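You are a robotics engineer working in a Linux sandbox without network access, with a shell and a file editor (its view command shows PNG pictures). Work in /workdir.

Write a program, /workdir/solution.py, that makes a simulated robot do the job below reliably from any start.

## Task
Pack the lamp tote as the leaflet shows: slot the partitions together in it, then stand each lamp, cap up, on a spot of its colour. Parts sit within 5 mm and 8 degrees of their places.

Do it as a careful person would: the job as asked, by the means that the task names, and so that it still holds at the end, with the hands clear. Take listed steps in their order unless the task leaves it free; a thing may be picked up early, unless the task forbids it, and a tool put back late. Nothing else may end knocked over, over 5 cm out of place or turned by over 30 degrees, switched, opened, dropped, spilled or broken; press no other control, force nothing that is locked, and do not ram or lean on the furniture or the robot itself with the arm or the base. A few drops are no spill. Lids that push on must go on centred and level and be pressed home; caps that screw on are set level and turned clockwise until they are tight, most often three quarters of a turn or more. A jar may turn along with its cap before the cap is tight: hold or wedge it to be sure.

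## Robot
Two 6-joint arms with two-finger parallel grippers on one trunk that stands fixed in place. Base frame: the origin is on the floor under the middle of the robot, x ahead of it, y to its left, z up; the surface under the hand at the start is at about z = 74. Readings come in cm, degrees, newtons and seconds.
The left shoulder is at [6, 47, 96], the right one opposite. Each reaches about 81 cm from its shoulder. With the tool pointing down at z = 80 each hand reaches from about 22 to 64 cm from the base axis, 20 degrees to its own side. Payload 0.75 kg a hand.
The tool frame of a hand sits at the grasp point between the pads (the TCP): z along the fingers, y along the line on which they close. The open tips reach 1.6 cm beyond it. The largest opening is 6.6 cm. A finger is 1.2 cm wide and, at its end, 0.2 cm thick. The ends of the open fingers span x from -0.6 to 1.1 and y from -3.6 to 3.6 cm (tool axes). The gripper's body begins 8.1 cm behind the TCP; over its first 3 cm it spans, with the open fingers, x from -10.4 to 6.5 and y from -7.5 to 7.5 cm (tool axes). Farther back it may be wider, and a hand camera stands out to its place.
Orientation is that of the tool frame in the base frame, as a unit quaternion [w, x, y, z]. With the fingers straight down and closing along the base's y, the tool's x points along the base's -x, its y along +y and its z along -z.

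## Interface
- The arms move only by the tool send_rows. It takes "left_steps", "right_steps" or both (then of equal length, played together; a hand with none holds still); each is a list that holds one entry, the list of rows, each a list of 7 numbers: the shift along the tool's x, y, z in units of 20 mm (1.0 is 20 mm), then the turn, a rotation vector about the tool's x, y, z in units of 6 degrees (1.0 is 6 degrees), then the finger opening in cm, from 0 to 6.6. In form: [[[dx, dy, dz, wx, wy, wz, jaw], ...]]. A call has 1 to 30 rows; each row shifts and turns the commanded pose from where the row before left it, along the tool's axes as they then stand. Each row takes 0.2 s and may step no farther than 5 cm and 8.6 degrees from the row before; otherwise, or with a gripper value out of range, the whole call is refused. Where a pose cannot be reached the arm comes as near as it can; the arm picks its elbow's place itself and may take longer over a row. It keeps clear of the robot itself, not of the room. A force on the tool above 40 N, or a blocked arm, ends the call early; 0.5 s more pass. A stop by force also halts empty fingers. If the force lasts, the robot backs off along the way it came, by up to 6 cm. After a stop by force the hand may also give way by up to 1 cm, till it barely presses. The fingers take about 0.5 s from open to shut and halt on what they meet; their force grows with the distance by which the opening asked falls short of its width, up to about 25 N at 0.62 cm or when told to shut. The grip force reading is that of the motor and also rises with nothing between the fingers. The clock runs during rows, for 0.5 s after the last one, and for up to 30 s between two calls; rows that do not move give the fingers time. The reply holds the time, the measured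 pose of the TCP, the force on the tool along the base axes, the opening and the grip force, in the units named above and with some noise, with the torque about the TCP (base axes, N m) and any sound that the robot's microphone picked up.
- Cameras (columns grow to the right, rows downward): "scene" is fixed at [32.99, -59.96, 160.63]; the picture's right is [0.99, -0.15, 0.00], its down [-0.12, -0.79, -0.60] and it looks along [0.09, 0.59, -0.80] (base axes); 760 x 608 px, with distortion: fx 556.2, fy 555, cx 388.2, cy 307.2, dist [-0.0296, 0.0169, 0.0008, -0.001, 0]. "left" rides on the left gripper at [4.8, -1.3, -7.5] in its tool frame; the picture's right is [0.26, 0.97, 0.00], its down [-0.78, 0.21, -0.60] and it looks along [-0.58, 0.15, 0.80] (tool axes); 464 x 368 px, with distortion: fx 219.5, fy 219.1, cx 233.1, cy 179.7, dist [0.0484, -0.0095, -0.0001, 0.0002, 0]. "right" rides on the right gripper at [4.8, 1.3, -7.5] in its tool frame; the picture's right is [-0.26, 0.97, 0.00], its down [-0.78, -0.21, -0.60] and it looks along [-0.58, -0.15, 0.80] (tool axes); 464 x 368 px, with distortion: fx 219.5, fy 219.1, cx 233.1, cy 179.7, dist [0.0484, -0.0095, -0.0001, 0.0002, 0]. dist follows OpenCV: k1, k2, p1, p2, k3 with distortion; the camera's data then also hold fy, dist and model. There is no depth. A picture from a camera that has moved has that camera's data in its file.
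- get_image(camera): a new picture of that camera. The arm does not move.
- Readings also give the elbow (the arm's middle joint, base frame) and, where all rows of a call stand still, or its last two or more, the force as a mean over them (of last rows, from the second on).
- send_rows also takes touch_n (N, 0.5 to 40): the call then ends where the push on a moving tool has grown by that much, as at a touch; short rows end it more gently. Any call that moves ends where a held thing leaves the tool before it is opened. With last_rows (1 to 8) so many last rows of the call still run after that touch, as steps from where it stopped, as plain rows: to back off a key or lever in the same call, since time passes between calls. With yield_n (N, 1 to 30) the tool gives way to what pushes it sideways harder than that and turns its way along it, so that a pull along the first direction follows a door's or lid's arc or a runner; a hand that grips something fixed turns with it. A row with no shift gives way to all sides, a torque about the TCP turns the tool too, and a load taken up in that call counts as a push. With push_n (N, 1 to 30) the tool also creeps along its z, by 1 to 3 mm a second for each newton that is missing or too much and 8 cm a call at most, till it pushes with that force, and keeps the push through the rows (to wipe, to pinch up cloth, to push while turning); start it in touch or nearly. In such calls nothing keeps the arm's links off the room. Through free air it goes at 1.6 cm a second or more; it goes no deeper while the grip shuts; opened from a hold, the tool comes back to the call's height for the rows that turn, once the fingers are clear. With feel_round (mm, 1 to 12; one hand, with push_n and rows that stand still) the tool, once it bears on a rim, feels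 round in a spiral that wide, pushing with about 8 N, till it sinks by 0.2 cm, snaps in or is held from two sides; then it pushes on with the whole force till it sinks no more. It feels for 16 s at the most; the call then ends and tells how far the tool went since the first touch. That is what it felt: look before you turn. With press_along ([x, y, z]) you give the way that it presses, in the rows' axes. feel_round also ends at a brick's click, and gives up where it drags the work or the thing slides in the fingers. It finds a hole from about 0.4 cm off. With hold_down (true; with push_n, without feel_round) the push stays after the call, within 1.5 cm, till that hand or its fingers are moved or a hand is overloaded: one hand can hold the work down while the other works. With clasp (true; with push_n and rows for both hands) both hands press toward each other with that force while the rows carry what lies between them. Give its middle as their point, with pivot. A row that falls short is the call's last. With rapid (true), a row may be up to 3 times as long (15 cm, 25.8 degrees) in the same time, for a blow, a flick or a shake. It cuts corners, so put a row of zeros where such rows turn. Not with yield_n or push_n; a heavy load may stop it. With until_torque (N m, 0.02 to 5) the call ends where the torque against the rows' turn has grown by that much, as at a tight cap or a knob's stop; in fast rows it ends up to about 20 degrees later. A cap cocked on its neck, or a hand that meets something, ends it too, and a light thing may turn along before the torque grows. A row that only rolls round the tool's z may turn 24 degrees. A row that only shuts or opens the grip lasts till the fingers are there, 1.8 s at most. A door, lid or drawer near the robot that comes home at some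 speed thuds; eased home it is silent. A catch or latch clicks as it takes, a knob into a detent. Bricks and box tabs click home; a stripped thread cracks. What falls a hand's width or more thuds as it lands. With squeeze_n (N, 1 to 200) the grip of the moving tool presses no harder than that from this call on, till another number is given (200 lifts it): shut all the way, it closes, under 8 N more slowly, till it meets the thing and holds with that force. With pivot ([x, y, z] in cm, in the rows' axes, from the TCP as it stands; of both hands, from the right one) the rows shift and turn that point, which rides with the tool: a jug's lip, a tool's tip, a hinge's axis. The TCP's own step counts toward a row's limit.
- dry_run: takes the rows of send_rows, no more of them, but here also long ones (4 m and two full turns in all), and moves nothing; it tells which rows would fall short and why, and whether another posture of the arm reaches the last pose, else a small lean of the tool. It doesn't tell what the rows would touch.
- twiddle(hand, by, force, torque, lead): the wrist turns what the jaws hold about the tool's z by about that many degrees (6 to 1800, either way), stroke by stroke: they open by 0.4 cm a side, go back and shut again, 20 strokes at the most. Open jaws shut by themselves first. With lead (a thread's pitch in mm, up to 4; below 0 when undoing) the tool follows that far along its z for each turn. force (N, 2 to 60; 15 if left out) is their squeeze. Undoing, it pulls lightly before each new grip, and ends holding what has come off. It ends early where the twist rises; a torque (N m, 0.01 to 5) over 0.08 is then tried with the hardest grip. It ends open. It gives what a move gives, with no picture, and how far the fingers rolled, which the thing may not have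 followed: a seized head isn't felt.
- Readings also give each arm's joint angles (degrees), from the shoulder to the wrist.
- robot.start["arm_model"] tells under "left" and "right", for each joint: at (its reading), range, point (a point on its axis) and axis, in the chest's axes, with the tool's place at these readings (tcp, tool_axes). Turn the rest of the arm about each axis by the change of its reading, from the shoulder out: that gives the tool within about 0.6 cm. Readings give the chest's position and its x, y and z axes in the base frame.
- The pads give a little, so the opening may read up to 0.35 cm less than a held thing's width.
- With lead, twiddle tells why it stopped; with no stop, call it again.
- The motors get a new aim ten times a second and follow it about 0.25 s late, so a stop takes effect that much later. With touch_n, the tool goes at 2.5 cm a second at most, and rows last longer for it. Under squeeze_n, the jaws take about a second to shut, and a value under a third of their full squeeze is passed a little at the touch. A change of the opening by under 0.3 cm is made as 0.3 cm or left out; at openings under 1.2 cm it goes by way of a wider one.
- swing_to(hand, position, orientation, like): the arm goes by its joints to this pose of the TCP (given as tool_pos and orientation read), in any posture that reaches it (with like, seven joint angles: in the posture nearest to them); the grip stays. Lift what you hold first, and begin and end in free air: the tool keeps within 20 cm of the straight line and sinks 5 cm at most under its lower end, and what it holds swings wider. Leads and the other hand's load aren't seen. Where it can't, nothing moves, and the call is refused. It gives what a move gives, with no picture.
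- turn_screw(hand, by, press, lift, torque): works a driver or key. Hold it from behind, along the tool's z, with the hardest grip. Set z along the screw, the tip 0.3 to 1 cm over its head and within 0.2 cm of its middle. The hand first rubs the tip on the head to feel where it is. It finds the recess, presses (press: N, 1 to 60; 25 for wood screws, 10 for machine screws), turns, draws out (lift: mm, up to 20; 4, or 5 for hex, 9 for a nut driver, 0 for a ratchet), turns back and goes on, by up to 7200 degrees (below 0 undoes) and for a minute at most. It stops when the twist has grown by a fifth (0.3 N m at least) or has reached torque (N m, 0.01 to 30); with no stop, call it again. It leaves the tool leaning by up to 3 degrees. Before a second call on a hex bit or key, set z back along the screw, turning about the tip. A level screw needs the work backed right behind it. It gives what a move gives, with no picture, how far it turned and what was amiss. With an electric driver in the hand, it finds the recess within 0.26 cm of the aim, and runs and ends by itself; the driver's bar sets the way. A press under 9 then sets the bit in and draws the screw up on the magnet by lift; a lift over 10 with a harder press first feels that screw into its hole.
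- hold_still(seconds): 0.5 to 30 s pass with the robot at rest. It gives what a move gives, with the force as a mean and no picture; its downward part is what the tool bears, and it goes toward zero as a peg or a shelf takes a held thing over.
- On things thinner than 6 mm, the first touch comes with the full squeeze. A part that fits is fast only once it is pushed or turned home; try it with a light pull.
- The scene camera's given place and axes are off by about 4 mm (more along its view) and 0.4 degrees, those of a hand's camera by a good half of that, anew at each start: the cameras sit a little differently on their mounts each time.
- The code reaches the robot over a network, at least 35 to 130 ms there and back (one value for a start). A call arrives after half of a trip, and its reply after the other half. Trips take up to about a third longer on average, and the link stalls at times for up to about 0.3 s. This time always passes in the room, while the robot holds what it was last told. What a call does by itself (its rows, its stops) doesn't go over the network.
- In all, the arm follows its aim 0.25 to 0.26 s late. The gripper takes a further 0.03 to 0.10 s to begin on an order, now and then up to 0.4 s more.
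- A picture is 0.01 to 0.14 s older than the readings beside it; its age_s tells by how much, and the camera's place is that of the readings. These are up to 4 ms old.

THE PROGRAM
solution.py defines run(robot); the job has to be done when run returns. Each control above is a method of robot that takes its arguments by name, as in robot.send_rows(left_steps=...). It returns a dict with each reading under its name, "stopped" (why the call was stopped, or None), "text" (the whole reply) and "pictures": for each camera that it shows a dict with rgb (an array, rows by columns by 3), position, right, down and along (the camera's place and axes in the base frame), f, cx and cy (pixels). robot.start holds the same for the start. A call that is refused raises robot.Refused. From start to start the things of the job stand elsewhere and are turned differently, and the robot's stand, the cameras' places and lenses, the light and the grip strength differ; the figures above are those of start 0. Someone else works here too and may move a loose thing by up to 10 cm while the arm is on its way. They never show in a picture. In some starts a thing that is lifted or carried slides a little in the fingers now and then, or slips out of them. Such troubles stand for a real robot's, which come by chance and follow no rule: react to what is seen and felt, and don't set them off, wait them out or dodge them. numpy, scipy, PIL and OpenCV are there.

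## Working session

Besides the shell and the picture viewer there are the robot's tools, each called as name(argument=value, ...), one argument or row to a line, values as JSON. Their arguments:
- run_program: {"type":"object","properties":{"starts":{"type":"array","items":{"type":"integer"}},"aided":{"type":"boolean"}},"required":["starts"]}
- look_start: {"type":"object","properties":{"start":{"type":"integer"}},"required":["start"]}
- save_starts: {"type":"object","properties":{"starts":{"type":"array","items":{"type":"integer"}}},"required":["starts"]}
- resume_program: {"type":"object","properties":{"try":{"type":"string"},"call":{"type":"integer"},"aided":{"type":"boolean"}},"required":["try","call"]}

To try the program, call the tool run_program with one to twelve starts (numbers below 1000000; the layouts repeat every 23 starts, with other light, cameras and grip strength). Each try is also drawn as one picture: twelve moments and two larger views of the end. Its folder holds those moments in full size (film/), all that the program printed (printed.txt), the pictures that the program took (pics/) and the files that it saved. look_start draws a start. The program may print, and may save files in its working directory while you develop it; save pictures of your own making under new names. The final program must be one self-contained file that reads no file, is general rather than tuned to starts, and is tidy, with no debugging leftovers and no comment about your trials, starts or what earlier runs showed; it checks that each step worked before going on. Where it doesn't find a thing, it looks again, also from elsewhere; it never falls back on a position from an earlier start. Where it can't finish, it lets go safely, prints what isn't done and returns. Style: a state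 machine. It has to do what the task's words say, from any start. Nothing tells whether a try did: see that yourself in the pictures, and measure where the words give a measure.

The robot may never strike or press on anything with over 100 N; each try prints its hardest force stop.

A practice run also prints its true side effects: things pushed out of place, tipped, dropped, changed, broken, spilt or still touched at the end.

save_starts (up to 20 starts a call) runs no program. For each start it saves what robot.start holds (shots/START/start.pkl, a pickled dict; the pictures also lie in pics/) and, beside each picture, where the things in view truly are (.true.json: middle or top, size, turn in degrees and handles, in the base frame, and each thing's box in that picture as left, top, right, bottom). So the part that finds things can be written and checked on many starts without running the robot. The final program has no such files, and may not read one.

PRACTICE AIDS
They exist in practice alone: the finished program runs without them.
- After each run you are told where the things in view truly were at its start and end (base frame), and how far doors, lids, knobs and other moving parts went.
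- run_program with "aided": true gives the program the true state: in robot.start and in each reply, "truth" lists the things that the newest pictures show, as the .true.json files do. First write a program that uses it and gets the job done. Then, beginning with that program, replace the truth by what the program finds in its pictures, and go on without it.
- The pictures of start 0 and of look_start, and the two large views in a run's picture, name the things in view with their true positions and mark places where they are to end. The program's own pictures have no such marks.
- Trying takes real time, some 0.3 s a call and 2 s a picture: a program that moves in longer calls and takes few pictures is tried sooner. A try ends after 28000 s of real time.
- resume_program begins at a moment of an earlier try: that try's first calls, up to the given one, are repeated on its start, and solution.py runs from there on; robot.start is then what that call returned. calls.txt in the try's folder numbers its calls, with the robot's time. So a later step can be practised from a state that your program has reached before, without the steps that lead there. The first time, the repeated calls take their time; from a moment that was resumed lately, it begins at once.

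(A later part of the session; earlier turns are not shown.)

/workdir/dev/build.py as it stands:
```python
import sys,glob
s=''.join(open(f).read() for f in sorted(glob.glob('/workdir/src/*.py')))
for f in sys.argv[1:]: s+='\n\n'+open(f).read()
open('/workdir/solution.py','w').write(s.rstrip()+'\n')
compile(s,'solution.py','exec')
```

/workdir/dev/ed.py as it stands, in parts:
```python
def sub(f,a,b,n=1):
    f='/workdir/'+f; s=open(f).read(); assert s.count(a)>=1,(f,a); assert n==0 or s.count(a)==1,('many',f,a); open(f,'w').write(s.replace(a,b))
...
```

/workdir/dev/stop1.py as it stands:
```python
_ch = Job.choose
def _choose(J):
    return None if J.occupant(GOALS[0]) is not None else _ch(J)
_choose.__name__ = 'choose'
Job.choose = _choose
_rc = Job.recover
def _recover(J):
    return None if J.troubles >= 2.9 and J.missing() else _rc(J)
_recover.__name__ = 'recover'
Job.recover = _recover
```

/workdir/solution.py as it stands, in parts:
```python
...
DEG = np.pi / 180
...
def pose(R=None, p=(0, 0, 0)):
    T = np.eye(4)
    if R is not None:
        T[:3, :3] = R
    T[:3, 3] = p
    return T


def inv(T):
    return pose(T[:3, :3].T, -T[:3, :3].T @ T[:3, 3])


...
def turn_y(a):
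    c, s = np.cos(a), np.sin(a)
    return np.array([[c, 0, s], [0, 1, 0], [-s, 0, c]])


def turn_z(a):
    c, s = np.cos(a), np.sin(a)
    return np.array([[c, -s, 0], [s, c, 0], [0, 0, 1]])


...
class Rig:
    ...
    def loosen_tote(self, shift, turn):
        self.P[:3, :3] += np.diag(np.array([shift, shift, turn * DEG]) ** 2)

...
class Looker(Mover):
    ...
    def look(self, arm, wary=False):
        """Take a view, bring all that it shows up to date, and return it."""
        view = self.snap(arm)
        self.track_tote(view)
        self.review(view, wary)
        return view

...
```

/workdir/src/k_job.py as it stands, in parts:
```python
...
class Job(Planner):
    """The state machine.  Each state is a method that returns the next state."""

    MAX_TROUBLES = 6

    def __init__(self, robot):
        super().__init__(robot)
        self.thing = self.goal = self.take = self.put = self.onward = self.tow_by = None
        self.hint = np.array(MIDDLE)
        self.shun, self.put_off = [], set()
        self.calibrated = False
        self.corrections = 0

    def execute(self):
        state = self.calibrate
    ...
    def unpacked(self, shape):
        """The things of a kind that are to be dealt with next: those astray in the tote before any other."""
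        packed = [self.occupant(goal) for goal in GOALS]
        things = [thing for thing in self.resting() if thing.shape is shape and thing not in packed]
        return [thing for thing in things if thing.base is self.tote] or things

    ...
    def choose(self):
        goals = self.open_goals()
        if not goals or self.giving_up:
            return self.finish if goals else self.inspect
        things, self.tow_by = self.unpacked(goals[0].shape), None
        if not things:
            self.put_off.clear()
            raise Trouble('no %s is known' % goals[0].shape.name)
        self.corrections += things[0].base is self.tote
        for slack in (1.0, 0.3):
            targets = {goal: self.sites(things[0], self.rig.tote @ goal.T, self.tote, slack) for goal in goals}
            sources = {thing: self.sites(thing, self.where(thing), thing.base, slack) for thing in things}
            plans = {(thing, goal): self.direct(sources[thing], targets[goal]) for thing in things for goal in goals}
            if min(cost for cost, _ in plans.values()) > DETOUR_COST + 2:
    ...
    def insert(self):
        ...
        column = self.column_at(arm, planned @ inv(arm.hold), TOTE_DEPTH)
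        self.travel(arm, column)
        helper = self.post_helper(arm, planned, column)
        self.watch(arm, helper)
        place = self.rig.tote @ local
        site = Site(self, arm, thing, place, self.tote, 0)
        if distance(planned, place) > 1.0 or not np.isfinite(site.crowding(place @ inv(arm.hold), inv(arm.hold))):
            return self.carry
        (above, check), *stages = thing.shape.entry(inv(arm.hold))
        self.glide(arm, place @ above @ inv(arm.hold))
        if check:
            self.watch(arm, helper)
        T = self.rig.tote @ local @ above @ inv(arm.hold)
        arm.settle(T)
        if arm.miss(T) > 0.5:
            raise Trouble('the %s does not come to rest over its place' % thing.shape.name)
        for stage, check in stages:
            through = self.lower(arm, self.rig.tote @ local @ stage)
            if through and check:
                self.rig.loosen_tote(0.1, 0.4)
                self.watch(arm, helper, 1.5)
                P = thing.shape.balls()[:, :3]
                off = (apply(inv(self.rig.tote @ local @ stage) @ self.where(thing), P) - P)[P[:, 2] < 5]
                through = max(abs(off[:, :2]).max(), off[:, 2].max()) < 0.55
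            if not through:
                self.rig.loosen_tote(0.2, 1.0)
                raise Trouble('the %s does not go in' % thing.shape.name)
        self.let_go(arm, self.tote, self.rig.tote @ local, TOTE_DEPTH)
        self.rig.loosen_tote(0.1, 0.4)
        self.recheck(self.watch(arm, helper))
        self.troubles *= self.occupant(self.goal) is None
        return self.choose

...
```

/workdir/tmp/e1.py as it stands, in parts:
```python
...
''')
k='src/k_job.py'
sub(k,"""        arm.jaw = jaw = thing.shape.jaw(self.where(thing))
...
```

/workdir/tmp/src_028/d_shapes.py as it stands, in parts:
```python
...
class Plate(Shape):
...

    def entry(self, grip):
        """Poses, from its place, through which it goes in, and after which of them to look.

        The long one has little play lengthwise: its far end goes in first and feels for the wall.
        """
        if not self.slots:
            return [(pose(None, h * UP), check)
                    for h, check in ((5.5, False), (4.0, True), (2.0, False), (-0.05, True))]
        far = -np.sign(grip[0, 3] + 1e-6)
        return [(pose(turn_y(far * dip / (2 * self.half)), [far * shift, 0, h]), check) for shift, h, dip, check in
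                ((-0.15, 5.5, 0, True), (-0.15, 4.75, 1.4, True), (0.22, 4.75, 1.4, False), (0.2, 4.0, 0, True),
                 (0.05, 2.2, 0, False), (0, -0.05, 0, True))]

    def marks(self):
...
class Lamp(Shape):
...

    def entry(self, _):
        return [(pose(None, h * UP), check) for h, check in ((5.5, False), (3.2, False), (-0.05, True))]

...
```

View /workdir/tmp/a.png

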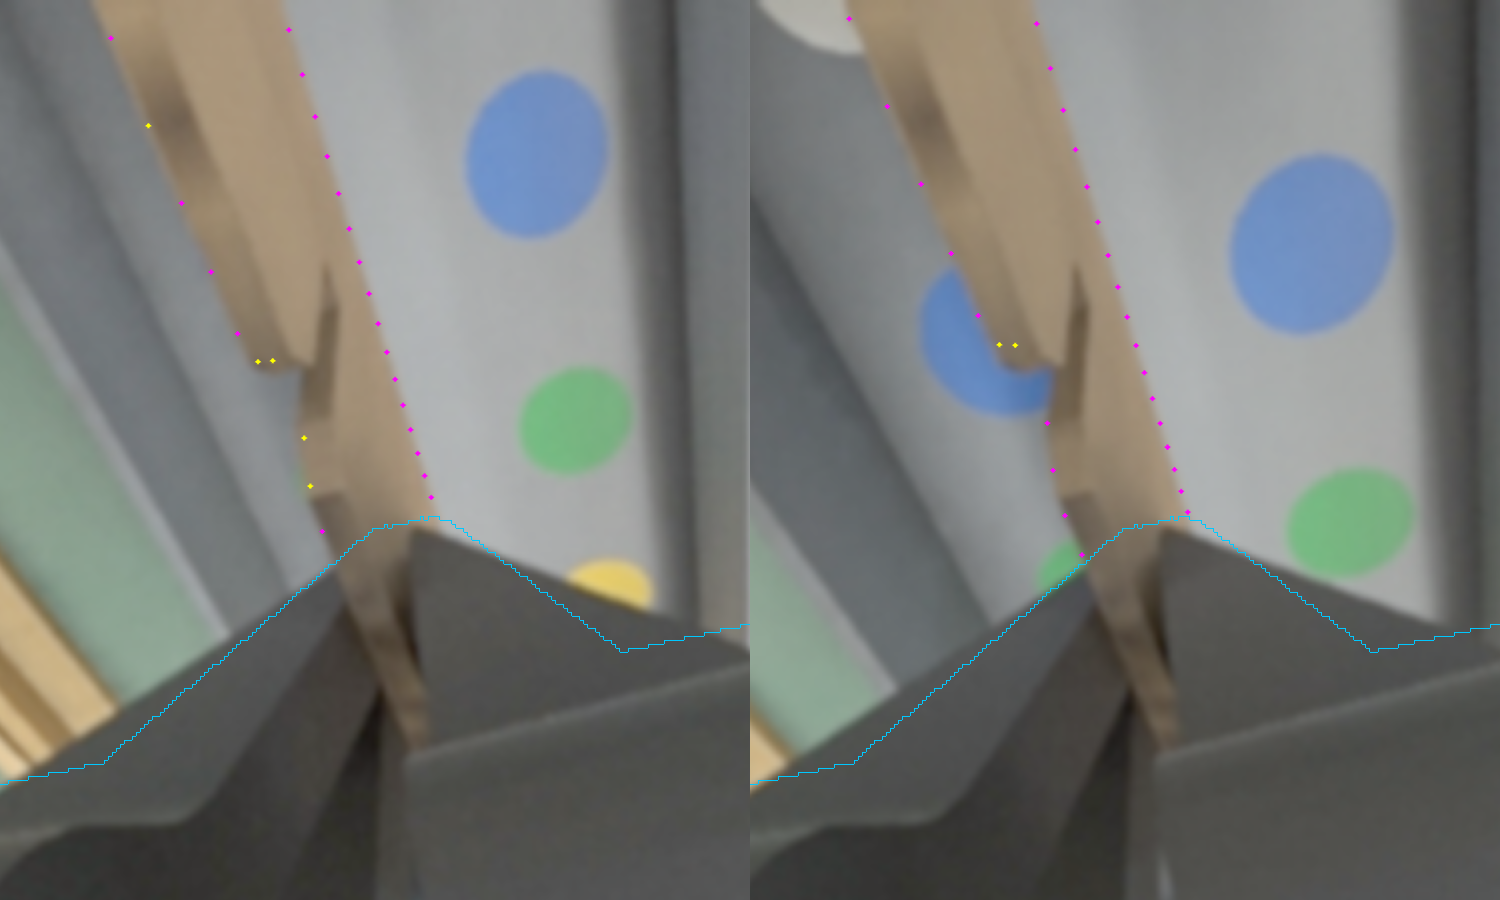

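```bash
cd /workdir && cat > tmp/e2.py <<'E'
import sys; sys.path.insert(0,'dev')
from ed import *
d='src/d_shapes.py'
sub(d,'''    def entry(self, grip):
        """Poses, from its place, through which it goes in, and after which of them to look.

        The long one has little play lengthwise: its far end goes in first and feels for the wall.
        """''','''    def entry(self, grip, skew):
        """Poses, from its place, through which it goes in, and after which of them to look.

        The long one has little play: its far end goes in first, turned by skew, and feels for the wall.
        """''')
sub(d,'''        return [(pose(turn_y(far * dip / (2 * self.half)), [far * shift, 0, h]), check) for shift, h, dip, check in
                ((-0.15, 5.5, 0, True), (-0.15, 4.75, 1.4, True), (0.22, 4.75, 1.4, False), (0.2, 4.0, 0, True),
                 (0.05, 2.2, 0, False), (0, -0.05, 0, True))]
''','''        stages = ((-0.15, 5.5, 0, skew, True), (-0.15, 4.75, 1.4, skew, True), (0.22, 4.75, 1.4, 0, False),
                  (0.2, 4.0, 0, 0, True), (0.05, 2.2, 0, 0, False), (0, -0.05, 0, 0, True))
        return [(pose(turn_z(turn) @ turn_y(far * dip / (2 * self.half)), [far * shift, 0, h]), check)
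                for shift, h, dip, turn, check in stages]
''')
sub(d,"    def entry(self, _):","    def entry(self, *_):")
k='src/k_job.py'
sub(k,"""    MAX_TROUBLES = 6
""","""    MAX_TROUBLES = 6
    # A load that does not go in is next aimed a little to one side, then to the other (degrees).
    SKEWS = (0, 0.6, -0.6)
""")
sub(k,"        self.corrections = 0\n","        self.corrections = self.misses = 0\n")
sub(k,"        (above, check), *stages = thing.shape.entry(inv(arm.hold))\n","""        skew = -np.sign(arm.chain.shoulder[1]) * self.SKEWS[self.misses % len(self.SKEWS)] * DEG
        (above, check), *stages = thing.shape.entry(inv(arm.hold), skew)
""")
sub(k,"""                self.rig.loosen_tote(0.2, 1.0)
""","""                self.rig.loosen_tote(0.2, 1.0)
                self.misses += 1
""")
sub(k,"""        things, self.tow_by = self.unpacked(goals[0].shape), None
""","""        things, self.tow_by, self.misses = self.unpacked(goals[0].shape), None, 0
""")
E
python tmp/e2.py && cat > dev/skew.py <<'E'
Job.SKEWS = (-0.6, 0.6, 0)
E
python dev/build.py dev/dbg.py dev/stop1.py dev/skew.py; tail -5 solution.py
```

```text
_recover.__name__ = 'recover'
Job.recover = _recover


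Job.SKEWS = (-0.6, 0.6, 0)
```

run_program(
  starts=[2028,2034,2014,2022,2031,2003],
  aided=true,
)

```text
start 2028: the program ran to its end; ended at 264 s after 108 calls; force stops 0; side effects: none; picture: runs/030_start2028/film.png
truly, at the start (base frame, cm): grey lamp tote middle [38.5, -8.8, 76.7], turned -88.0 degrees; long partition middle [53.4, -4.7, 77.3], turned -88.0 degrees; short partition middle [49.5, -29.6, 77.3], turned -34.0 degrees; short partition middle [47.3, -32.9, 77.3], turned -34.0 degrees; short partition middle [45.0, -36.2, 77.3], turned -34.0 degrees; short partition middle [42.8, -39.5, 77.3], turned -34.0 degrees; red reflector lamp middle [48.3, 28.3, 77.8], turned 139.0 degrees; red reflector lamp middle [28.4, -52.5, 77.8], turned -165.0 degrees; yellow reflector lamp middle [37.2, 20.2, 77.8], turned 86.0 degrees; yellow reflector lamp middle [24.7, -1.8, 77.8], turned -26.0 degrees; green reflector lamp middle [24.4, -20.3, 77.8], turned 163.0 degrees; green reflector lamp middle [38.3, 11.7, 77.8], turned 1.0 degrees; blue reflector lamp middle [23.4, 14.1, 77.8], turned 49.0 degrees; blue reflector lamp middle [25.0, -41.9, 77.8], turned -103.0 degrees; white reflector lamp middle [50.7, 19.0, 77.8], turned 133.0 degrees; white reflector lamp middle [26.1, -11.9, 77.8], turned 167.0 degrees
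truly, at the end (base frame, cm): grey lamp tote middle [38.5, -8.7, 76.7], turned -88.0 degrees; long partition middle [38.6, -8.8, 76.9], turned -88.0 degrees; short partition middle [49.5, -29.6, 77.3], turned -34.0 degrees; short partition middle [47.3, -32.9, 77.3], turned -34.0 degrees; short partition middle [45.0, -36.2, 77.3], turned -34.0 degrees; short partition middle [42.8, -39.5, 77.3], turned -34.0 degrees; red reflector lamp middle [48.3, 28.3, 77.8], turned 139.0 degrees; red reflector lamp middle [28.4, -52.5, 77.8], turned -165.0 degrees; yellow reflector lamp middle [37.2, 20.2, 77.8], turned 86.0 degrees; yellow reflector lamp middle [24.7, -1.8, 77.8], turned -26.0 degrees; green reflector lamp middle [24.4, -20.3, 77.8], turned 163.0 degrees; green reflector lamp middle [38.3, 11.7, 77.8], turned 1.0 degrees; blue reflector lamp middle [23.4, 14.1, 77.8], turned 49.0 degrees; blue reflector lamp middle [25.0, -41.9, 77.8], turned -103.0 degrees; white reflector lamp middle [50.7, 19.0, 77.8], turned 133.0 degrees; white reflector lamp middle [26.1, -11.9, 77.8], turned 167.0 degrees
Trouble in insert: the long partition does not go in
Not done: short partition, short partition, short partition, short partition, red lamp, red lamp, yellow lamp, yellow lamp, green lamp, green lamp, blue lamp, blue lamp, white lamp, white lamp
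calls 108 pics 41 clock 263.5 cpu 13

start 2034: the program ran to its end; ended at 233 s after 92 calls; force stops 0; side effects: none; picture: runs/030_start2034/film.png
truly, at the start (base frame, cm): grey lamp tote middle [38.9, -10.5, 76.7], turned -91.0 degrees; long partition middle [53.8, -2.5, 77.3], turned -88.0 degrees; short partition middle [59.8, -30.3, 77.3], turned -16.0 degrees; short partition middle [58.7, -34.2, 77.3], turned -16.0 degrees; short partition middle [57.6, -38.0, 77.3], turned -16.0 degrees; short partition middle [56.5, -41.9, 77.3], turned -16.0 degrees; red reflector lamp middle [27.7, 21.5, 77.8], turned 172.0 degrees; red reflector lamp middle [33.1, -42.1, 77.8], turned -49.0 degrees; yellow reflector lamp middle [58.7, 20.9, 77.8], turned 43.0 degrees; yellow reflector lamp middle [38.9, 23.5, 77.8], turned 120.0 degrees; green reflector lamp middle [40.4, -32.8, 77.8], turned 58.0 degrees; green reflector lamp middle [64.5, 9.3, 77.8], turned 54.0 degrees; blue reflector lamp middle [48.2, 13.4, 77.8], turned -117.0 degrees; blue reflector lamp middle [27.5, -20.4, 77.8], turned 70.0 degrees; white reflector lamp middle [48.1, 31.6, 77.8], turned -174.0 degrees; white reflector lamp middle [35.0, 11.2, 77.8], turned -38.0 degrees
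truly, at the end (base frame, cm): grey lamp tote middle [38.8, -10.4, 76.7], turned -92.0 degrees; long partition middle [38.7, -10.4, 76.9], turned -92.0 degrees; short partition middle [59.8, -30.3, 77.3], turned -16.0 degrees; short partition middle [58.7, -34.2, 77.3], turned -16.0 degrees; short partition middle [57.6, -38.0, 77.3], turned -16.0 degrees; short partition middle [56.5, -41.9, 77.3], turned -16.0 degrees; red reflector lamp middle [27.7, 21.5, 77.8], turned 172.0 degrees; red reflector lamp middle [33.1, -42.1, 77.8], turned -49.0 degrees; yellow reflector lamp middle [58.7, 20.9, 77.8], turned 43.0 degrees; yellow reflector lamp middle [38.9, 23.5, 77.8], turned 120.0 degrees; green reflector lamp middle [40.4, -32.8, 77.8], turned 58.0 degrees; green reflector lamp middle [64.5, 9.3, 77.8], turned 54.0 degrees; blue reflector lamp middle [48.2, 13.4, 77.8], turned -117.0 degrees; blue reflector lamp middle [27.5, -20.4, 77.8], turned 70.0 degrees; white reflector lamp middle [48.1, 31.6, 77.8], turned -174.0 degrees; white reflector lamp middle [35.0, 11.2, 77.8], turned -38.0 degrees
Not done: short partition, short partition, short partition, short partition, red lamp, red lamp, yellow lamp, yellow lamp, green lamp, green lamp, blue lamp, blue lamp, white lamp, white lamp
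calls 92 pics 36 clock 233.1 cpu 13

start 2014: the program ran to its end; ended at 273 s after 101 calls; force stops 0; side effects: none; picture: runs/030_start2014/film.png
truly, at the start (base frame, cm): grey lamp tote middle [37.4, -7.8, 76.7], turned -86.0 degrees; long partition middle [53.8, -8.5, 77.3], turned -82.0 degrees; short partition middle [42.7, -28.4, 77.3], turned -20.0 degrees; short partition middle [41.4, -32.2, 77.3], turned -20.0 degrees; short partition middle [40.0, -35.9, 77.3], turned -20.0 degrees; short partition middle [38.6, -39.7, 77.3], turned -20.0 degrees; red reflector lamp middle [42.2, 17.3, 77.8], turned -128.0 degrees; red reflector lamp middle [24.4, -17.1, 77.8], turned -111.0 degrees; yellow reflector lamp middle [34.4, 30.1, 77.8], turned -114.0 degrees; yellow reflector lamp middle [22.4, -0.6, 77.8], turned -88.0 degrees; green reflector lamp middle [40.6, -49.0, 77.8], turned -112.0 degrees; green reflector lamp middle [53.7, 12.0, 77.8], turned -65.0 degrees; blue reflector lamp middle [25.2, 7.3, 77.8], turned -151.0 degrees; blue reflector lamp middle [28.4, -33.6, 77.8], turned -90.0 degrees; white reflector lamp middle [62.0, 23.6, 77.8], turned -32.0 degrees; white reflector lamp middle [25.4, 17.3, 77.8], turned -66.0 degrees
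truly, at the end (base frame, cm): grey lamp tote middle [37.3, -7.7, 76.7], turned -86.0 degrees; long partition middle [37.3, -7.8, 76.9], turned -86.0 degrees; short partition middle [42.7, -28.4, 77.3], turned -20.0 degrees; short partition middle [41.4, -32.2, 77.3], turned -20.0 degrees; short partition middle [40.0, -35.9, 77.3], turned -20.0 degrees; short partition middle [38.6, -39.7, 77.3], turned -20.0 degrees; red reflector lamp middle [42.2, 17.3, 77.8], turned -128.0 degrees; red reflector lamp middle [24.4, -17.1, 77.8], turned -111.0 degrees; yellow reflector lamp middle [34.4, 30.1, 77.8], turned -114.0 degrees; yellow reflector lamp middle [22.4, -0.6, 77.8], turned -88.0 degrees; green reflector lamp middle [40.6, -49.0, 77.8], turned -112.0 degrees; green reflector lamp middle [53.7, 12.0, 77.8], turned -65.0 degrees; blue reflector lamp middle [25.2, 7.3, 77.8], turned -151.0 degrees; blue reflector lamp middle [28.4, -33.6, 77.8], turned -90.0 degrees; white reflector lamp middle [62.0, 23.6, 77.8], turned -32.0 degrees; white reflector lamp middle [25.4, 17.3, 77.8], turned -66.0 degrees
Not done: short partition, short partition, short partition, short partition, red lamp, red lamp, yellow lamp, yellow lamp, green lamp, green lamp, blue lamp, blue lamp, white lamp, white lamp
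calls 101 pics 35 clock 272.1 cpu 12

start 2022: the program ran to its end; ended at 228 s after 94 calls; force stops 0; side effects: none; picture: runs/030_start2022/film.png
truly, at the start (base frame, cm): grey lamp tote middle [46.5, 6.3, 76.7], turned -90.0 degrees; long partition middle [60.4, 6.0, 77.3], turned -88.0 degrees; short partition middle [58.8, -25.5, 77.3], turned -39.0 degrees; short partition middle [56.3, -28.6, 77.3], turned -39.0 degrees; short partition middle [53.9, -31.8, 77.3], turned -39.0 degrees; short partition middle [51.4, -34.9, 77.3], turned -39.0 degrees; red reflector lamp middle [32.5, 38.0, 77.8], turned 87.0 degrees; red reflector lamp middle [33.4, -36.0, 77.8], turned -168.0 degrees; yellow reflector lamp middle [66.1, 19.9, 77.8], turned -86.0 degrees; yellow reflector lamp middle [71.7, 31.8, 77.8], turned 162.0 degrees; green reflector lamp middle [37.0, -16.3, 77.8], turned -172.0 degrees; green reflector lamp middle [62.9, 41.8, 77.8], turned -134.0 degrees; blue reflector lamp middle [43.7, 31.8, 77.8], turned -157.0 degrees; blue reflector lamp middle [33.4, 0.7, 77.8], turned -50.0 degrees; white reflector lamp middle [33.0, 29.8, 77.8], turned 33.0 degrees; white reflector lamp middle [34.7, 19.3, 77.8], turned -170.0 degrees
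truly, at the end (base frame, cm): grey lamp tote middle [46.4, 6.3, 76.7], turned -90.0 degrees; long partition middle [46.4, 6.3, 76.9], turned -90.0 degrees; short partition middle [58.8, -25.5, 77.3], turned -39.0 degrees; short partition middle [56.3, -28.6, 77.3], turned -39.0 degrees; short partition middle [53.9, -31.8, 77.3], turned -39.0 degrees; short partition middle [51.4, -34.9, 77.3], turned -39.0 degrees; red reflector lamp middle [32.5, 38.0, 77.8], turned 87.0 degrees; red reflector lamp middle [33.4, -36.0, 77.8], turned -168.0 degrees; yellow reflector lamp middle [66.1, 19.9, 77.8], turned -86.0 degrees; yellow reflector lamp middle [71.7, 31.8, 77.8], turned 162.0 degrees; green reflector lamp middle [37.0, -16.3, 77.8], turned -172.0 degrees; green reflector lamp middle [62.9, 41.8, 77.8], turned -134.0 degrees; blue reflector lamp middle [43.7, 31.8, 77.8], turned -157.0 degrees; blue reflector lamp middle [33.4, 0.7, 77.8], turned -50.0 degrees; white reflector lamp middle [33.0, 29.8, 77.8], turned 33.0 degrees; white reflector lamp middle [34.7, 19.3, 77.8], turned -170.0 degrees
Not done: short partition, short partition, short partition, short partition, red lamp, red lamp, yellow lamp, yellow lamp, green lamp, green lamp, blue lamp, blue lamp, white lamp, white lamp
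calls 94 pics 39 clock 227.6 cpu 15

start 2031: the program ran to its end; ended at 214 s after 90 calls; force stops 0; side effects: none; picture: runs/030_start2031/film.png
truly, at the start (base frame, cm): grey lamp tote middle [45.6, 2.3, 76.7], turned -81.0 degrees; long partition middle [59.5, 7.3, 77.3], turned -87.0 degrees; short partition middle [56.0, -24.1, 77.3], turned -28.0 degrees; short partition middle [54.2, -27.6, 77.3], turned -28.0 degrees; short partition middle [52.3, -31.2, 77.3], turned -28.0 degrees; short partition middle [50.4, -34.7, 77.3], turned -28.0 degrees; red reflector lamp middle [43.8, 23.7, 77.8], turned 119.0 degrees; red reflector lamp middle [31.5, -3.3, 77.8], turned 159.0 degrees; yellow reflector lamp middle [54.2, 29.1, 77.8], turned 108.0 degrees; yellow reflector lamp middle [34.5, 24.1, 77.8], turned 81.0 degrees; green reflector lamp middle [40.7, -17.4, 77.8], turned -2.0 degrees; green reflector lamp middle [59.7, 41.7, 77.8], turned 68.0 degrees; blue reflector lamp middle [37.5, 38.7, 77.8], turned -157.0 degrees; blue reflector lamp middle [38.1, -27.9, 77.8], turned 64.0 degrees; white reflector lamp middle [51.1, 39.6, 77.8], turned 62.0 degrees; white reflector lamp middle [31.3, 7.6, 77.8], turned 56.0 degrees
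truly, at the end (base frame, cm): grey lamp tote middle [45.6, 2.0, 76.7], turned -81.0 degrees; long partition middle [45.6, 2.0, 76.9], turned -80.0 degrees; short partition middle [56.0, -24.1, 77.3], turned -28.0 degrees; short partition middle [54.2, -27.6, 77.3], turned -28.0 degrees; short partition middle [52.3, -31.2, 77.3], turned -28.0 degrees; short partition middle [50.4, -34.7, 77.3], turned -28.0 degrees; red reflector lamp middle [43.8, 23.7, 77.8], turned 119.0 degrees; red reflector lamp middle [31.5, -3.3, 77.8], turned 159.0 degrees; yellow reflector lamp middle [54.2, 29.1, 77.8], turned 108.0 degrees; yellow reflector lamp middle [34.5, 24.1, 77.8], turned 81.0 degrees; green reflector lamp middle [40.7, -17.4, 77.8], turned -2.0 degrees; green reflector lamp middle [59.7, 41.7, 77.8], turned 68.0 degrees; blue reflector lamp middle [37.5, 38.7, 77.8], turned -157.0 degrees; white reflector lamp middle [51.1, 39.6, 77.8], turned 62.0 degrees; white reflector lamp middle [31.3, 7.6, 77.8], turned 56.0 degrees; narrow partition holder middle [59.4, 7.3, 75.1], turned -87.0 degrees
Not done: short partition, short partition, short partition, short partition, red lamp, red lamp, yellow lamp, yellow lamp, green lamp, green lamp, blue lamp, blue lamp, white lamp, white lamp
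calls 90 pics 35 clock 213.5 cpu 12

start 2003: the program ran to its end; ended at 256 s after 111 calls; force stops 0; side effects: none; picture: runs/030_start2003/film.png
truly, at the start (base frame, cm): grey lamp tote middle [41.4, -3.5, 76.7], turned -101.0 degrees; long partition middle [59.0, -4.7, 77.3], turned -89.0 degrees; short partition middle [52.7, -25.9, 77.3], turned -6.0 degrees; short partition middle [52.3, -29.9, 77.3], turned -6.0 degrees; short partition middle [51.9, -33.9, 77.3], turned -6.0 degrees; short partition middle [51.5, -37.9, 77.3], turned -6.0 degrees; red reflector lamp middle [49.4, 20.3, 77.8], turned -169.0 degrees; red reflector lamp middle [41.2, -34.8, 77.8], turned -80.0 degrees; yellow reflector lamp middle [58.7, 36.6, 77.8], turned -12.0 degrees; yellow reflector lamp middle [30.1, 35.0, 77.8], turned 28.0 degrees; green reflector lamp middle [33.2, -33.1, 77.8], turned 80.0 degrees; green reflector lamp middle [39.8, 25.8, 77.8], turned -99.0 degrees; blue reflector lamp middle [34.4, 17.1, 77.8], turned 157.0 degrees; blue reflector lamp middle [28.7, -24.7, 77.8], turned 70.0 degrees; white reflector lamp middle [60.2, 25.5, 77.8], turned -120.0 degrees; white reflector lamp middle [28.2, 1.8, 77.8], turned 83.0 degrees
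truly, at the end (base frame, cm): grey lamp tote middle [41.4, -3.4, 76.7], turned -102.0 degrees; long partition middle [41.3, -3.5, 76.9], turned -102.0 degrees; short partition middle [52.7, -25.9, 77.3], turned -6.0 degrees; short partition middle [52.3, -29.9, 77.3], turned -6.0 degrees; short partition middle [51.9, -33.9, 77.3], turned -6.0 degrees; short partition middle [51.5, -37.9, 77.3], turned -6.0 degrees; red reflector lamp middle [49.4, 20.3, 77.8], turned -169.0 degrees; red reflector lamp middle [41.2, -34.8, 77.8], turned -80.0 degrees; yellow reflector lamp middle [58.7, 36.6, 77.8], turned -12.0 degrees; yellow reflector lamp middle [30.1, 35.0, 77.8], turned 28.0 degrees; green reflector lamp middle [33.2, -33.1, 77.8], turned 80.0 degrees; green reflector lamp middle [39.8, 25.8, 77.8], turned -99.0 degrees; blue reflector lamp middle [34.4, 17.1, 77.8], turned 157.0 degrees; blue reflector lamp middle [28.7, -24.7, 77.8], turned 70.0 degrees; white reflector lamp middle [60.2, 25.5, 77.8], turned -120.0 degrees; white reflector lamp middle [28.2, 1.8, 77.8], turned 83.0 degrees
Trouble in insert: the long partition does not go in
Not done: short partition, short partition, short partition, short partition, red lamp, red lamp, yellow lamp, yellow lamp, green lamp, green lamp, blue lamp, blue lamp, white lamp, white lamp
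calls 111 pics 45 clock 256.1 cpu 16
```

```bash
cd /workdir && python dev/build.py && python dev/lint.py; wc solution.py; ls; ls dev src; awk 'length>120' solution.py | head
```

```text
2442 lines
  2441  14744 116393 solution.py
dev
pics
runs
shots
solution.py
src
start0
tmp
dev:
base.py
build.py
cam0.py
chk.py
dbg.py
drop.py
e1.py
e2.py
e3.py
e4.py
e5.py
e6.py
e7.py
ed.py
fol.py
fold.py
fold2.py
fold3.py
fold4.py
kin.py
lib.py
lint.py
masks.py
mont.py
moves.py
near.py
near_base.py
off.py
p1.py
p2.py
p3.py
paint.py
paint2.py
paint3.py
plantest.py
plot.py
resume.py
show.py
skew.py
stop1.py
tr.py

src:
a_math.py
b_kin.py
c_view.py
d_shapes.py
e_rig.py
f_space.py
g_arm.py
h_cell.py
i_eyes.py
j_plan.py
k_job.py
```

```bash
cd /workdir && cat src/k_job.py | head -420
```

```text
# ---------------------------------------------------------------- the job

class Goal:
    """A place in the tote and the kind of thing that belongs there."""

    def __init__(self, shape, x, y=0.0, yaw=0.0):
        self.shape, self.T = shape, flat_pose(x, y, yaw, TOTE.FLOOR)

    def error(self, T):
        """How far off a pose in the tote's frame is, in cm and in degrees."""
        off = inv(self.T) @ T
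        middle = self.shape.HEIGHT / 2 * UP
        if self.shape.round:
            turn = np.arccos(np.clip(off[2, 2], -1, 1))
        else:
            turn = min(np.linalg.norm(rotvec((off @ turn)[:3, :3])) for turn in self.shape.TURNS)
        return np.linalg.norm(apply(off, middle) - middle), turn / DEG

    def met_by(self, T, shift):
        return bool((np.array(self.error(T)) < (shift, 8.0)).all())


TOLERANCE = 0.5
STEPS = [[Goal(LONG, 0)]]
STEPS += [[Goal(SHORT, PITCH * x, yaw=np.pi / 2) for x in pair] for pair in ((-1.5, -0.5), (0.5, 1.5))]
STEPS += [[Goal(lamp, *TOTE.spot(lamp.colour, row)[:2]) for row in (-1, 1)] for lamp in LAMPS]
GOALS = [goal for step in STEPS for goal in step]
# Where on the table the looking begins, and the spots from which the cameras cover the rest of it.
MIDDLE = (42, -4)
SWEEP = [(36, 34), (36, -34), (60, -34), (60, 34), (30, 8), (30, -10), (62, 0), (26, 28), (26, -30), (44, 50),
         (44, -52), (26, 48), (26, -48), (70, -48), (70, 46)]


class Job(Planner):
    """The state machine.  Each state is a method that returns the next state."""

    MAX_TROUBLES = 6
    # A load that does not go in is next aimed a little to one side, then to the other (degrees).
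    SKEWS = (0, 0.6, -0.6)

    def __init__(self, robot):
        super().__init__(robot)
        self.thing = self.goal = self.take = self.put = self.onward = self.tow_by = None
        self.hint = np.array(MIDDLE)
        self.shun, self.put_off = [], set()
        self.calibrated = False
        self.corrections = self.misses = 0

    def execute(self):
        state = self.calibrate
        while state is not None:
            try:
                state = state()
            except (Trouble, self.robot.Refused) as trouble:
                print('Trouble in %s: %s' % (state.__name__, trouble))
                self.troubles += 1
                hopeless = self.troubles > self.MAX_TROUBLES + 1
                state = None if state == self.finish else self.finish if hopeless else self.recover
        left = [goal.shape.name for goal in GOALS if self.occupant(goal, TOLERANCE) is None]
        print('Not done: ' + ', '.join(left) if left else 'The tote is packed.')

    # What is where

    @property
    def carrier(self):
        return next((arm for arm in self.arms if arm.load is not None), None)

    @property
    def giving_up(self):
        return self.troubles >= self.MAX_TROUBLES

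    def occupant(self, goal, shift=None):
        """The thing that sits in a place; a good margin is asked for, less so with each correction made."""
        shift = shift or TOLERANCE - 0.08 + 0.03 * self.corrections
        return next((t for t in self.contents(self.tote) if t.shape is goal.shape and goal.met_by(t.T, shift)), None)

    def open_goals(self):
        """The places still to be filled in the first step that is not done."""
        steps = ([goal for goal in step if self.occupant(goal) is None] for step in STEPS)
        return next((goals for goals in steps if goals), [])

    def unpacked(self, shape):
        """The things of a kind that are to be dealt with next: those astray in the tote before any other."""
        packed = [self.occupant(goal) for goal in GOALS]
        things = [thing for thing in self.resting() if thing.shape is shape and thing not in packed]
        return [thing for thing in things if thing.base is self.tote] or things

    def missing(self):
        """The kinds of which fewer are known than the job needs, but for lamps to be sought when their turn comes."""
        needed = [TOTE, LEAFLET] + [goal.shape for goal in GOALS]
        known = [thing.shape for thing in self.things if not thing.doubted and not (thing.base and thing.base.doubted)]
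        return {shape for shape in needed if known.count(shape) < needed.count(shape)} - self.put_off

    def doubt(self, thing):
        """Give up on where a thing was thought to be, and note where to start looking for it."""
        self.hint = self.where(thing)[:2, 3]
        if thing.shape in LAMPS:
            self.things = [t for t in self.things if t is not thing]
        else:
            (thing.base or thing).doubted = True
        raise Trouble('the %s is not seen in its place' % thing.shape.name)

    # Ways of looking

    def go_and_see(self, arm, target, distances, cost, keep_out=()):
        """Take the arm to the best vantage that it can get to; tell whether there was one."""
        arm.jaw = OPEN
        for q in itertools.islice(self.vantages(arm, target, distances, cost, keep_out), 4):
            corners = self.route(arm, q)
            if corners is not None:
                self.run(arm, corners)
                return True
        return False

    def visit(self, target, distances, cost):
        """Bring the nearer free arm to a vantage of the target; return that arm, if any."""
        for arm in sorted(self.arms, key=lambda arm: np.linalg.norm(arm.chain.shoulder - target)):
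            for _ in range(2 if arm.load is None else 0):
                if self.go_and_see(arm, target, distances, cost):
                    return arm
                self.park(self.other(arm))
        return None

    def look_down_on(self, xy, wary=False):
        arm = self.visit(np.r_[xy, TABLE_Z + 2], (28, 34, 40), lambda sight, far: 3 * sight[2] + 0.05 * far)
        return arm and self.look(arm, wary)

    def circle(self, targets):
        """Close views, one of each target, from directions that differ."""
        views, sights = [], []
        for target in targets:
            arm = self.visit(target, (18, 23, 29), lambda sight, far: 3 * sight[2] + 0.08 * far + sum(
                3 * ramp(sight @ other, 0.85, 1) for other in sights))
            if arm is not None:
                views.append(self.snap(arm))
                self.track_tote(views[-1])
                sights.append(unit(target - views[-1].T[:3, 3]))
        for view in views:
            view.T = self.rig.camera(view.side, view.q)
        return views

    def examine(self, view, found):
        """Look closely at the lamps that a search has found, and at what may be a fallen one."""
        self.things = [thing for thing in self.things if thing not in found]
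        if self.missing() & {LONG, SHORT}:
            self.reseat_plates(view)
        for lamp in (lamp for lamp in LAMPS if lamp in self.missing()):
            guesses = [thing.T for thing in found if thing.shape is lamp]
            guesses += [fit.T for fit in self.tumbled(view, lamp)[:3]]
            if guesses:
                self.add_lamp(self.circle([apply(guesses[0], 3 * UP)] * 3), lamp, guesses)

    def telling_vantages(self, arm):
        """Vantages of the tote, those that would teach the calibration most first."""
        def gain(q):
            eye = self.rig.camera(arm.side, q)
            doubt = self.rig.doubt(lambda: eye @ inv(self.rig.camera(arm.side, q)) @ self.rig.tote)
            return -np.linalg.slogdet(doubt)[1]

        options = self.vantages(arm, self.rig.tote[:3, 3] + 2 * UP, (19, 25),
                                lambda sight, _: 3 * self.rng.random() + 5 * (sight[2] > -0.6))
        return sorted(itertools.islice(options, 25), key=gain)

    def calibrate_arm(self, arm):
        """Show the tote to the arm's camera from several postures; tell whether all views agreed."""
        self.park(self.other(arm))
        jumps, views = self.tote_jumps, 0
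        for offset in ((0, 0), (0, 12), (0, -12), (10, 0), (-8, 0)):
            self.go_and_see(arm, self.rig.tote[:3, 3] + [*offset, 2], (28, 32), lambda sight, _: 3 * sight[2])
            if self.track_tote(self.snap(arm)):
                break
        for _ in range(10):
            corners = next(filter(None, (self.route(arm, q) for q in self.telling_vantages(arm))), None)
            if corners is not None:
                self.run(arm, corners)
                views += bool(self.track_tote(self.snap(arm)))
            if views == 6:
                break
        return views == 6 and jumps == self.tote_jumps

    def watch(self, arm, helper, margin=1.06):
        """Look at the tote and the load, also with the helper's camera; return the views."""
        views = [self.snap(eye) for eye in (helper, arm) if eye is not None]
        found = [self.track_tote(view) for view in views]
        if False in found and True not in found:
            self.doubt(self.tote)
        for view in views:
            view.T = self.rig.camera(view.side, view.q)
        if arm.load is not None:
            self.fit_load(arm, views, margin)
        return views

    def post_helper(self, arm, place, column):
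        """Bring the other camera to face a load that goes to this place; return its arm, if it got there."""
        helper, hand = self.other(arm), self.hand(arm)
        target, across = apply(place, [0, 0, 5.5]), (place @ inv(arm.hold))[:3, 1]
        if arm.load.shape is LONG:
            target += 6 * place[:3, 0] * np.sign((helper.chain.shoulder - target) @ place[:3, 0])
        keep_out = np.vstack([self.balls(arm, q, hand) for q in column[::3]]) + [0, 0, 0, 1.0]

        def cost(sight, far):
            return -4 * abs(sight @ across) + 4 * abs(sight[2] + 0.65) + 0.08 * far

        return helper if self.go_and_see(helper, target, (18, 23, 29), cost, keep_out) else None

    # Ways of moving

    def pass_through(self, arm, poses, learn=True):
        path = [self.rig.motors(arm.side, T) for T in poses]
        if any(q is None for q in path):
            raise Trouble('the place is beyond the %s arm' % arm.side)
        if not arm.follow(path, learn):
            raise Trouble('the %s arm was stopped: %s' % (arm.side, arm.stopped))

    def glide(self, arm, T, step=0.8, learn=True):
        """Take the tool straight to the pose T."""
        start = arm.T
        way = twist_between(start, T)
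        n = max(1, int(np.ceil(arm.miss(T) / step)))
        self.pass_through(arm, [twisted(start, way * (k + 1) / n) for k in range(n)], learn)

    def column_at(self, arm, T, depth):
        column = self.column(arm, T, self.hand(arm), depth)
        if column is None:
            raise Trouble('the place is beyond the %s arm' % arm.side)
        return column

    def rise(self, arm, depth):
        """Go up to the travel level, plumb for as much of this depth as the arm can."""
        start, hand = arm.T, self.hand(arm)
        depth = min(depth, self.ascent(arm, start, hand, 0.3)[-1][2, 3] - start[2, 3])
        depth = next((d for d in (depth, depth / 2) if self.column(arm, start, hand, d, -0.3)), 0.3)
        self.pass_through(arm, [shifted(start, 0.3 * UP)] + self.ascent(arm, start, hand, depth)[1:])

    def let_go(self, arm, base, place, depth):
        """Open the hand over a load that has come to rest at about this place, and rise."""
        thing = arm.load
        T = shifted(place, (self.where(thing) - place)[:3, 3] * [1, 1, 0])
        arm.grip(max(thing.shape.jaw(T) - 0.4, arm.width + 0.9))
        arm.load = None
        thing.base, thing.cov = base, on_table(2, 0.2)
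        thing.T = T if base is None else inv(self.where(base)) @ T
        self.rise(arm, depth)

    def lower(self, arm, place):
        """Lower the load to a pose; tell whether it got there."""
        T = place @ inv(arm.hold)
        T = shifted(T, -arm.load.shape.DRIFT * unit(self.wrist(arm, T) * [1, 1, 0]))
        self.glide(arm, T, 0.6, False)
        if arm.T[2, 3] - T[2, 3] > 0.3:
            self.glide(arm, shifted(T, -0.4 * UP), 0.6, False)
        return arm.T[2, 3] - T[2, 3] < 0.35

    # The states

    def calibrate(self):
        self.rig.put_tote(flat_pose(*MIDDLE, 0))
        self.seek_leaflet(self.overview())
        self.calibrated = all(self.calibrate_arm(arm) for arm in self.arms[::-1])
        if self.calibrated:
            return self.survey
        self.rig.forget()
        self.things = [thing for thing in self.things if thing is not self.tote]
        raise Trouble('the views of the tote do not agree')

    def survey(self):
        for k, xy in enumerate(SWEEP):
            if k >= 5 and not self.missing():
                break
            self.look_down_on(xy)
        return self.search if self.missing() else self.choose

    def choose(self):
        goals = self.open_goals()
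        if not goals or self.giving_up:
            return self.finish if goals else self.inspect
        things, self.tow_by, self.misses = self.unpacked(goals[0].shape), None, 0
        if not things:
            self.put_off.clear()
            raise Trouble('no %s is known' % goals[0].shape.name)
        self.corrections += things[0].base is self.tote
        for slack in (1.0, 0.3):
            targets = {goal: self.sites(things[0], self.rig.tote @ goal.T, self.tote, slack) for goal in goals}
            sources = {thing: self.sites(thing, self.where(thing), thing.base, slack) for thing in things}
            plans = {(thing, goal): self.direct(sources[thing], targets[goal]) for thing in things for goal in goals}
            if min(cost for cost, _ in plans.values()) > DETOUR_COST + 2:
                self.find_clearings()
                for thing, goal in plans:
                    detour = self.indirect(thing, sources[thing], targets[goal])
                    plans[thing, goal] = min(plans[thing, goal], detour, key=first)
                    if detour[0] < DETOUR_COST + 5:
                        break

            def total(pair):
                rest = [min(plans[later][0], 8) for later in plans if not set(later) & set(pair)]
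                return plans[pair][0] + 1.05 * min(rest, default=0)

            self.thing, self.goal = min(plans, key=total)
            self.take = plans[self.thing, self.goal][1]
            if self.take is not None:
                return self.fetch
        for self.thing in things:
            if self.thing.base is not None and self.thing.base.shape in HOLDERS:
                self.take, self.tow_by = self.towing(self.thing)
                if self.take is not None:
                    return self.fetch
        self.shun = [T[:2, 3] for T in [self.where(things[0]), self.rig.tote @ goals[0].T]]
        self.goal, (self.thing, self.take) = None, self.obstacle(self.shun)
        if self.take is None:
            raise Trouble('no grip is found for the %s' % goals[0].shape.name)
        self.troubles += 0.5
        return self.fetch

    def sight(self, arm, thing, take, close):
        """Look at a thing that is about to be taken; the tool's pose for it, or None if the plan no longer fits."""
        before, seen = self.where(thing), thing.base or thing
        view = self.look(arm)
        if thing.base is self.tote:
            self.recheck([view])
        elif seen in view.denies or close and seen not in view.confirms:
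            self.doubt(thing)
        elif thing.base is not None:
            self.fit_seated(view, thing)
        site = Site(self, arm, thing, self.where(thing), thing.base, 0)
        T = site.place @ take.turn @ take.grip
        return T if distance(before, site.place) < 1.0 and np.isfinite(site.crowding(T, take.grip)) else None

    def fetch(self):
        thing, take, arm = self.thing, self.take, self.take.arm
        arm.jaw = jaw = thing.shape.jaw(self.where(thing))
        arm.sync()
        self.travel(arm, self.column_at(arm, self.where(thing) @ take.turn @ take.grip, take.depth))
        T = self.sight(arm, thing, take, False)
        if T is not None:
            self.pass_through(arm, self.ascent(arm, T, self.hand(arm), take.depth)[:3:-1] + [shifted(T, 3 * UP)])
            T = self.sight(arm, thing, take, True)
        if T is None:
            self.rise(arm, 0.3)
            return self.choose
        arm.settle(shifted(T, 3 * UP), 0.2)
        self.glide(arm, T)
        arm.settle(T, 0.3, 4)
        if arm.miss(T) > 0.5 or not arm.take(thing, T, take.grip):
            arm.grip(jaw)
            raise Trouble('the fingers did not get hold of the %s' % thing.shape.name)
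        if self.tow_by is not None:
            return self.tow
        self.rise(arm, take.depth)
        arm.check_load()
        if thing.shape.round:
            self.fit_load(arm, [self.snap(arm)])
        return self.carry

    def tow(self):
        arm, thing, holder = self.carrier, self.thing, self.thing.base
        holder.T, holder.cov = twisted(holder.T, self.tow_by), on_table(2, 0.5)
        upright = pose(turn_z(flat_of(self.take.turn)[2]))
        arm.load = None
        self.glide(arm, holder.T @ thing.T @ upright @ self.take.grip, 0.4, False)
        arm.grip(thing.shape.JAW + 0.6)
        self.rise(arm, TABLE_DEPTH)
        self.look(arm)
        return self.choose

    def carry(self):
        arm, thing = self.carrier, self.thing
        grip = inv(arm.hold)
        if self.goal is None or self.giving_up:
            self.find_clearings(self.shun)
            self.onward = self.aside(arm, thing, grip)
            if self.onward is None:
                raise Trouble('no room is found for the %s' % thing.shape.name)
            return self.set_down
        place = self.rig.tote @ self.goal.T
        self.put = Site(self, arm, thing, place, self.tote, 0.15).access(grip)
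        if self.put is not None and self.put.cost < DETOUR_COST + 1:
            return self.insert
        self.find_clearings()
        for lying, slack in itertools.product((False, True)[:1 + thing.shape.round], (1.0, 0.3)):
            targets = self.sites(thing, place, self.tote, slack)
            self.onward = self.relay(arm, thing, grip, targets, lying) if thing.shape.round else \
                self.pass_on(arm, thing, targets)
            if self.put is not None and (self.onward is None or self.onward[0] > self.put.cost - 1.5):
                return self.insert
            if self.onward is not None:
                return self.set_down if thing.shape.round else self.hand_over
        raise Trouble('no way on is found for the %s' % thing.shape.name)

    def set_down(self):
        arm = self.carrier
        _, place, put = self.onward
        place = place @ put.turn
        self.travel(arm, self.column_at(arm, place @ inv(arm.hold), put.depth))
        view = self.look(arm)
        self.fit_load(arm, [view])
        if self.space(0).gaps(moved_balls(place, self.thing.shape.balls())).min() < 0.5:
            return self.carry
        column = self.column_at(arm, place @ inv(arm.hold), put.depth)
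        self.pass_through(arm, [self.rig.tool(arm.side, q) for q in column[:0:-1]])
        if not self.lower(arm, shifted(place, -0.05 * UP)):
            raise Trouble('the %s does not come down on the table' % self.thing.shape.name)
        self.let_go(arm, None, place, put.depth)
        self.look(arm)
        return self.choose

    def hand_over(self):
        giver, thing = self.carrier, self.thing
        taker = self.other(giver)
        grip, place = self.onward[2:]
        self.travel(giver, [self.solve(giver, place @ inv(giver.hold))])
        taker.jaw = thing.shape.JAW
        taker.sync()
        self.run(taker, self.route(taker, self.solve(taker, place @ grip @ self.BACK_OFF)))
        self.fit_load(giver, [self.snap(giver), self.snap(taker)])
        if self.hands_apart(thing.shape, inv(giver.hold), grip) < 0.5:
            return self.carry
        T = self.where(thing) @ grip
        taker.settle(T @ self.BACK_OFF, 0.2)
        self.glide(taker, T)
        taker.settle(T, 0.12, 4)
```

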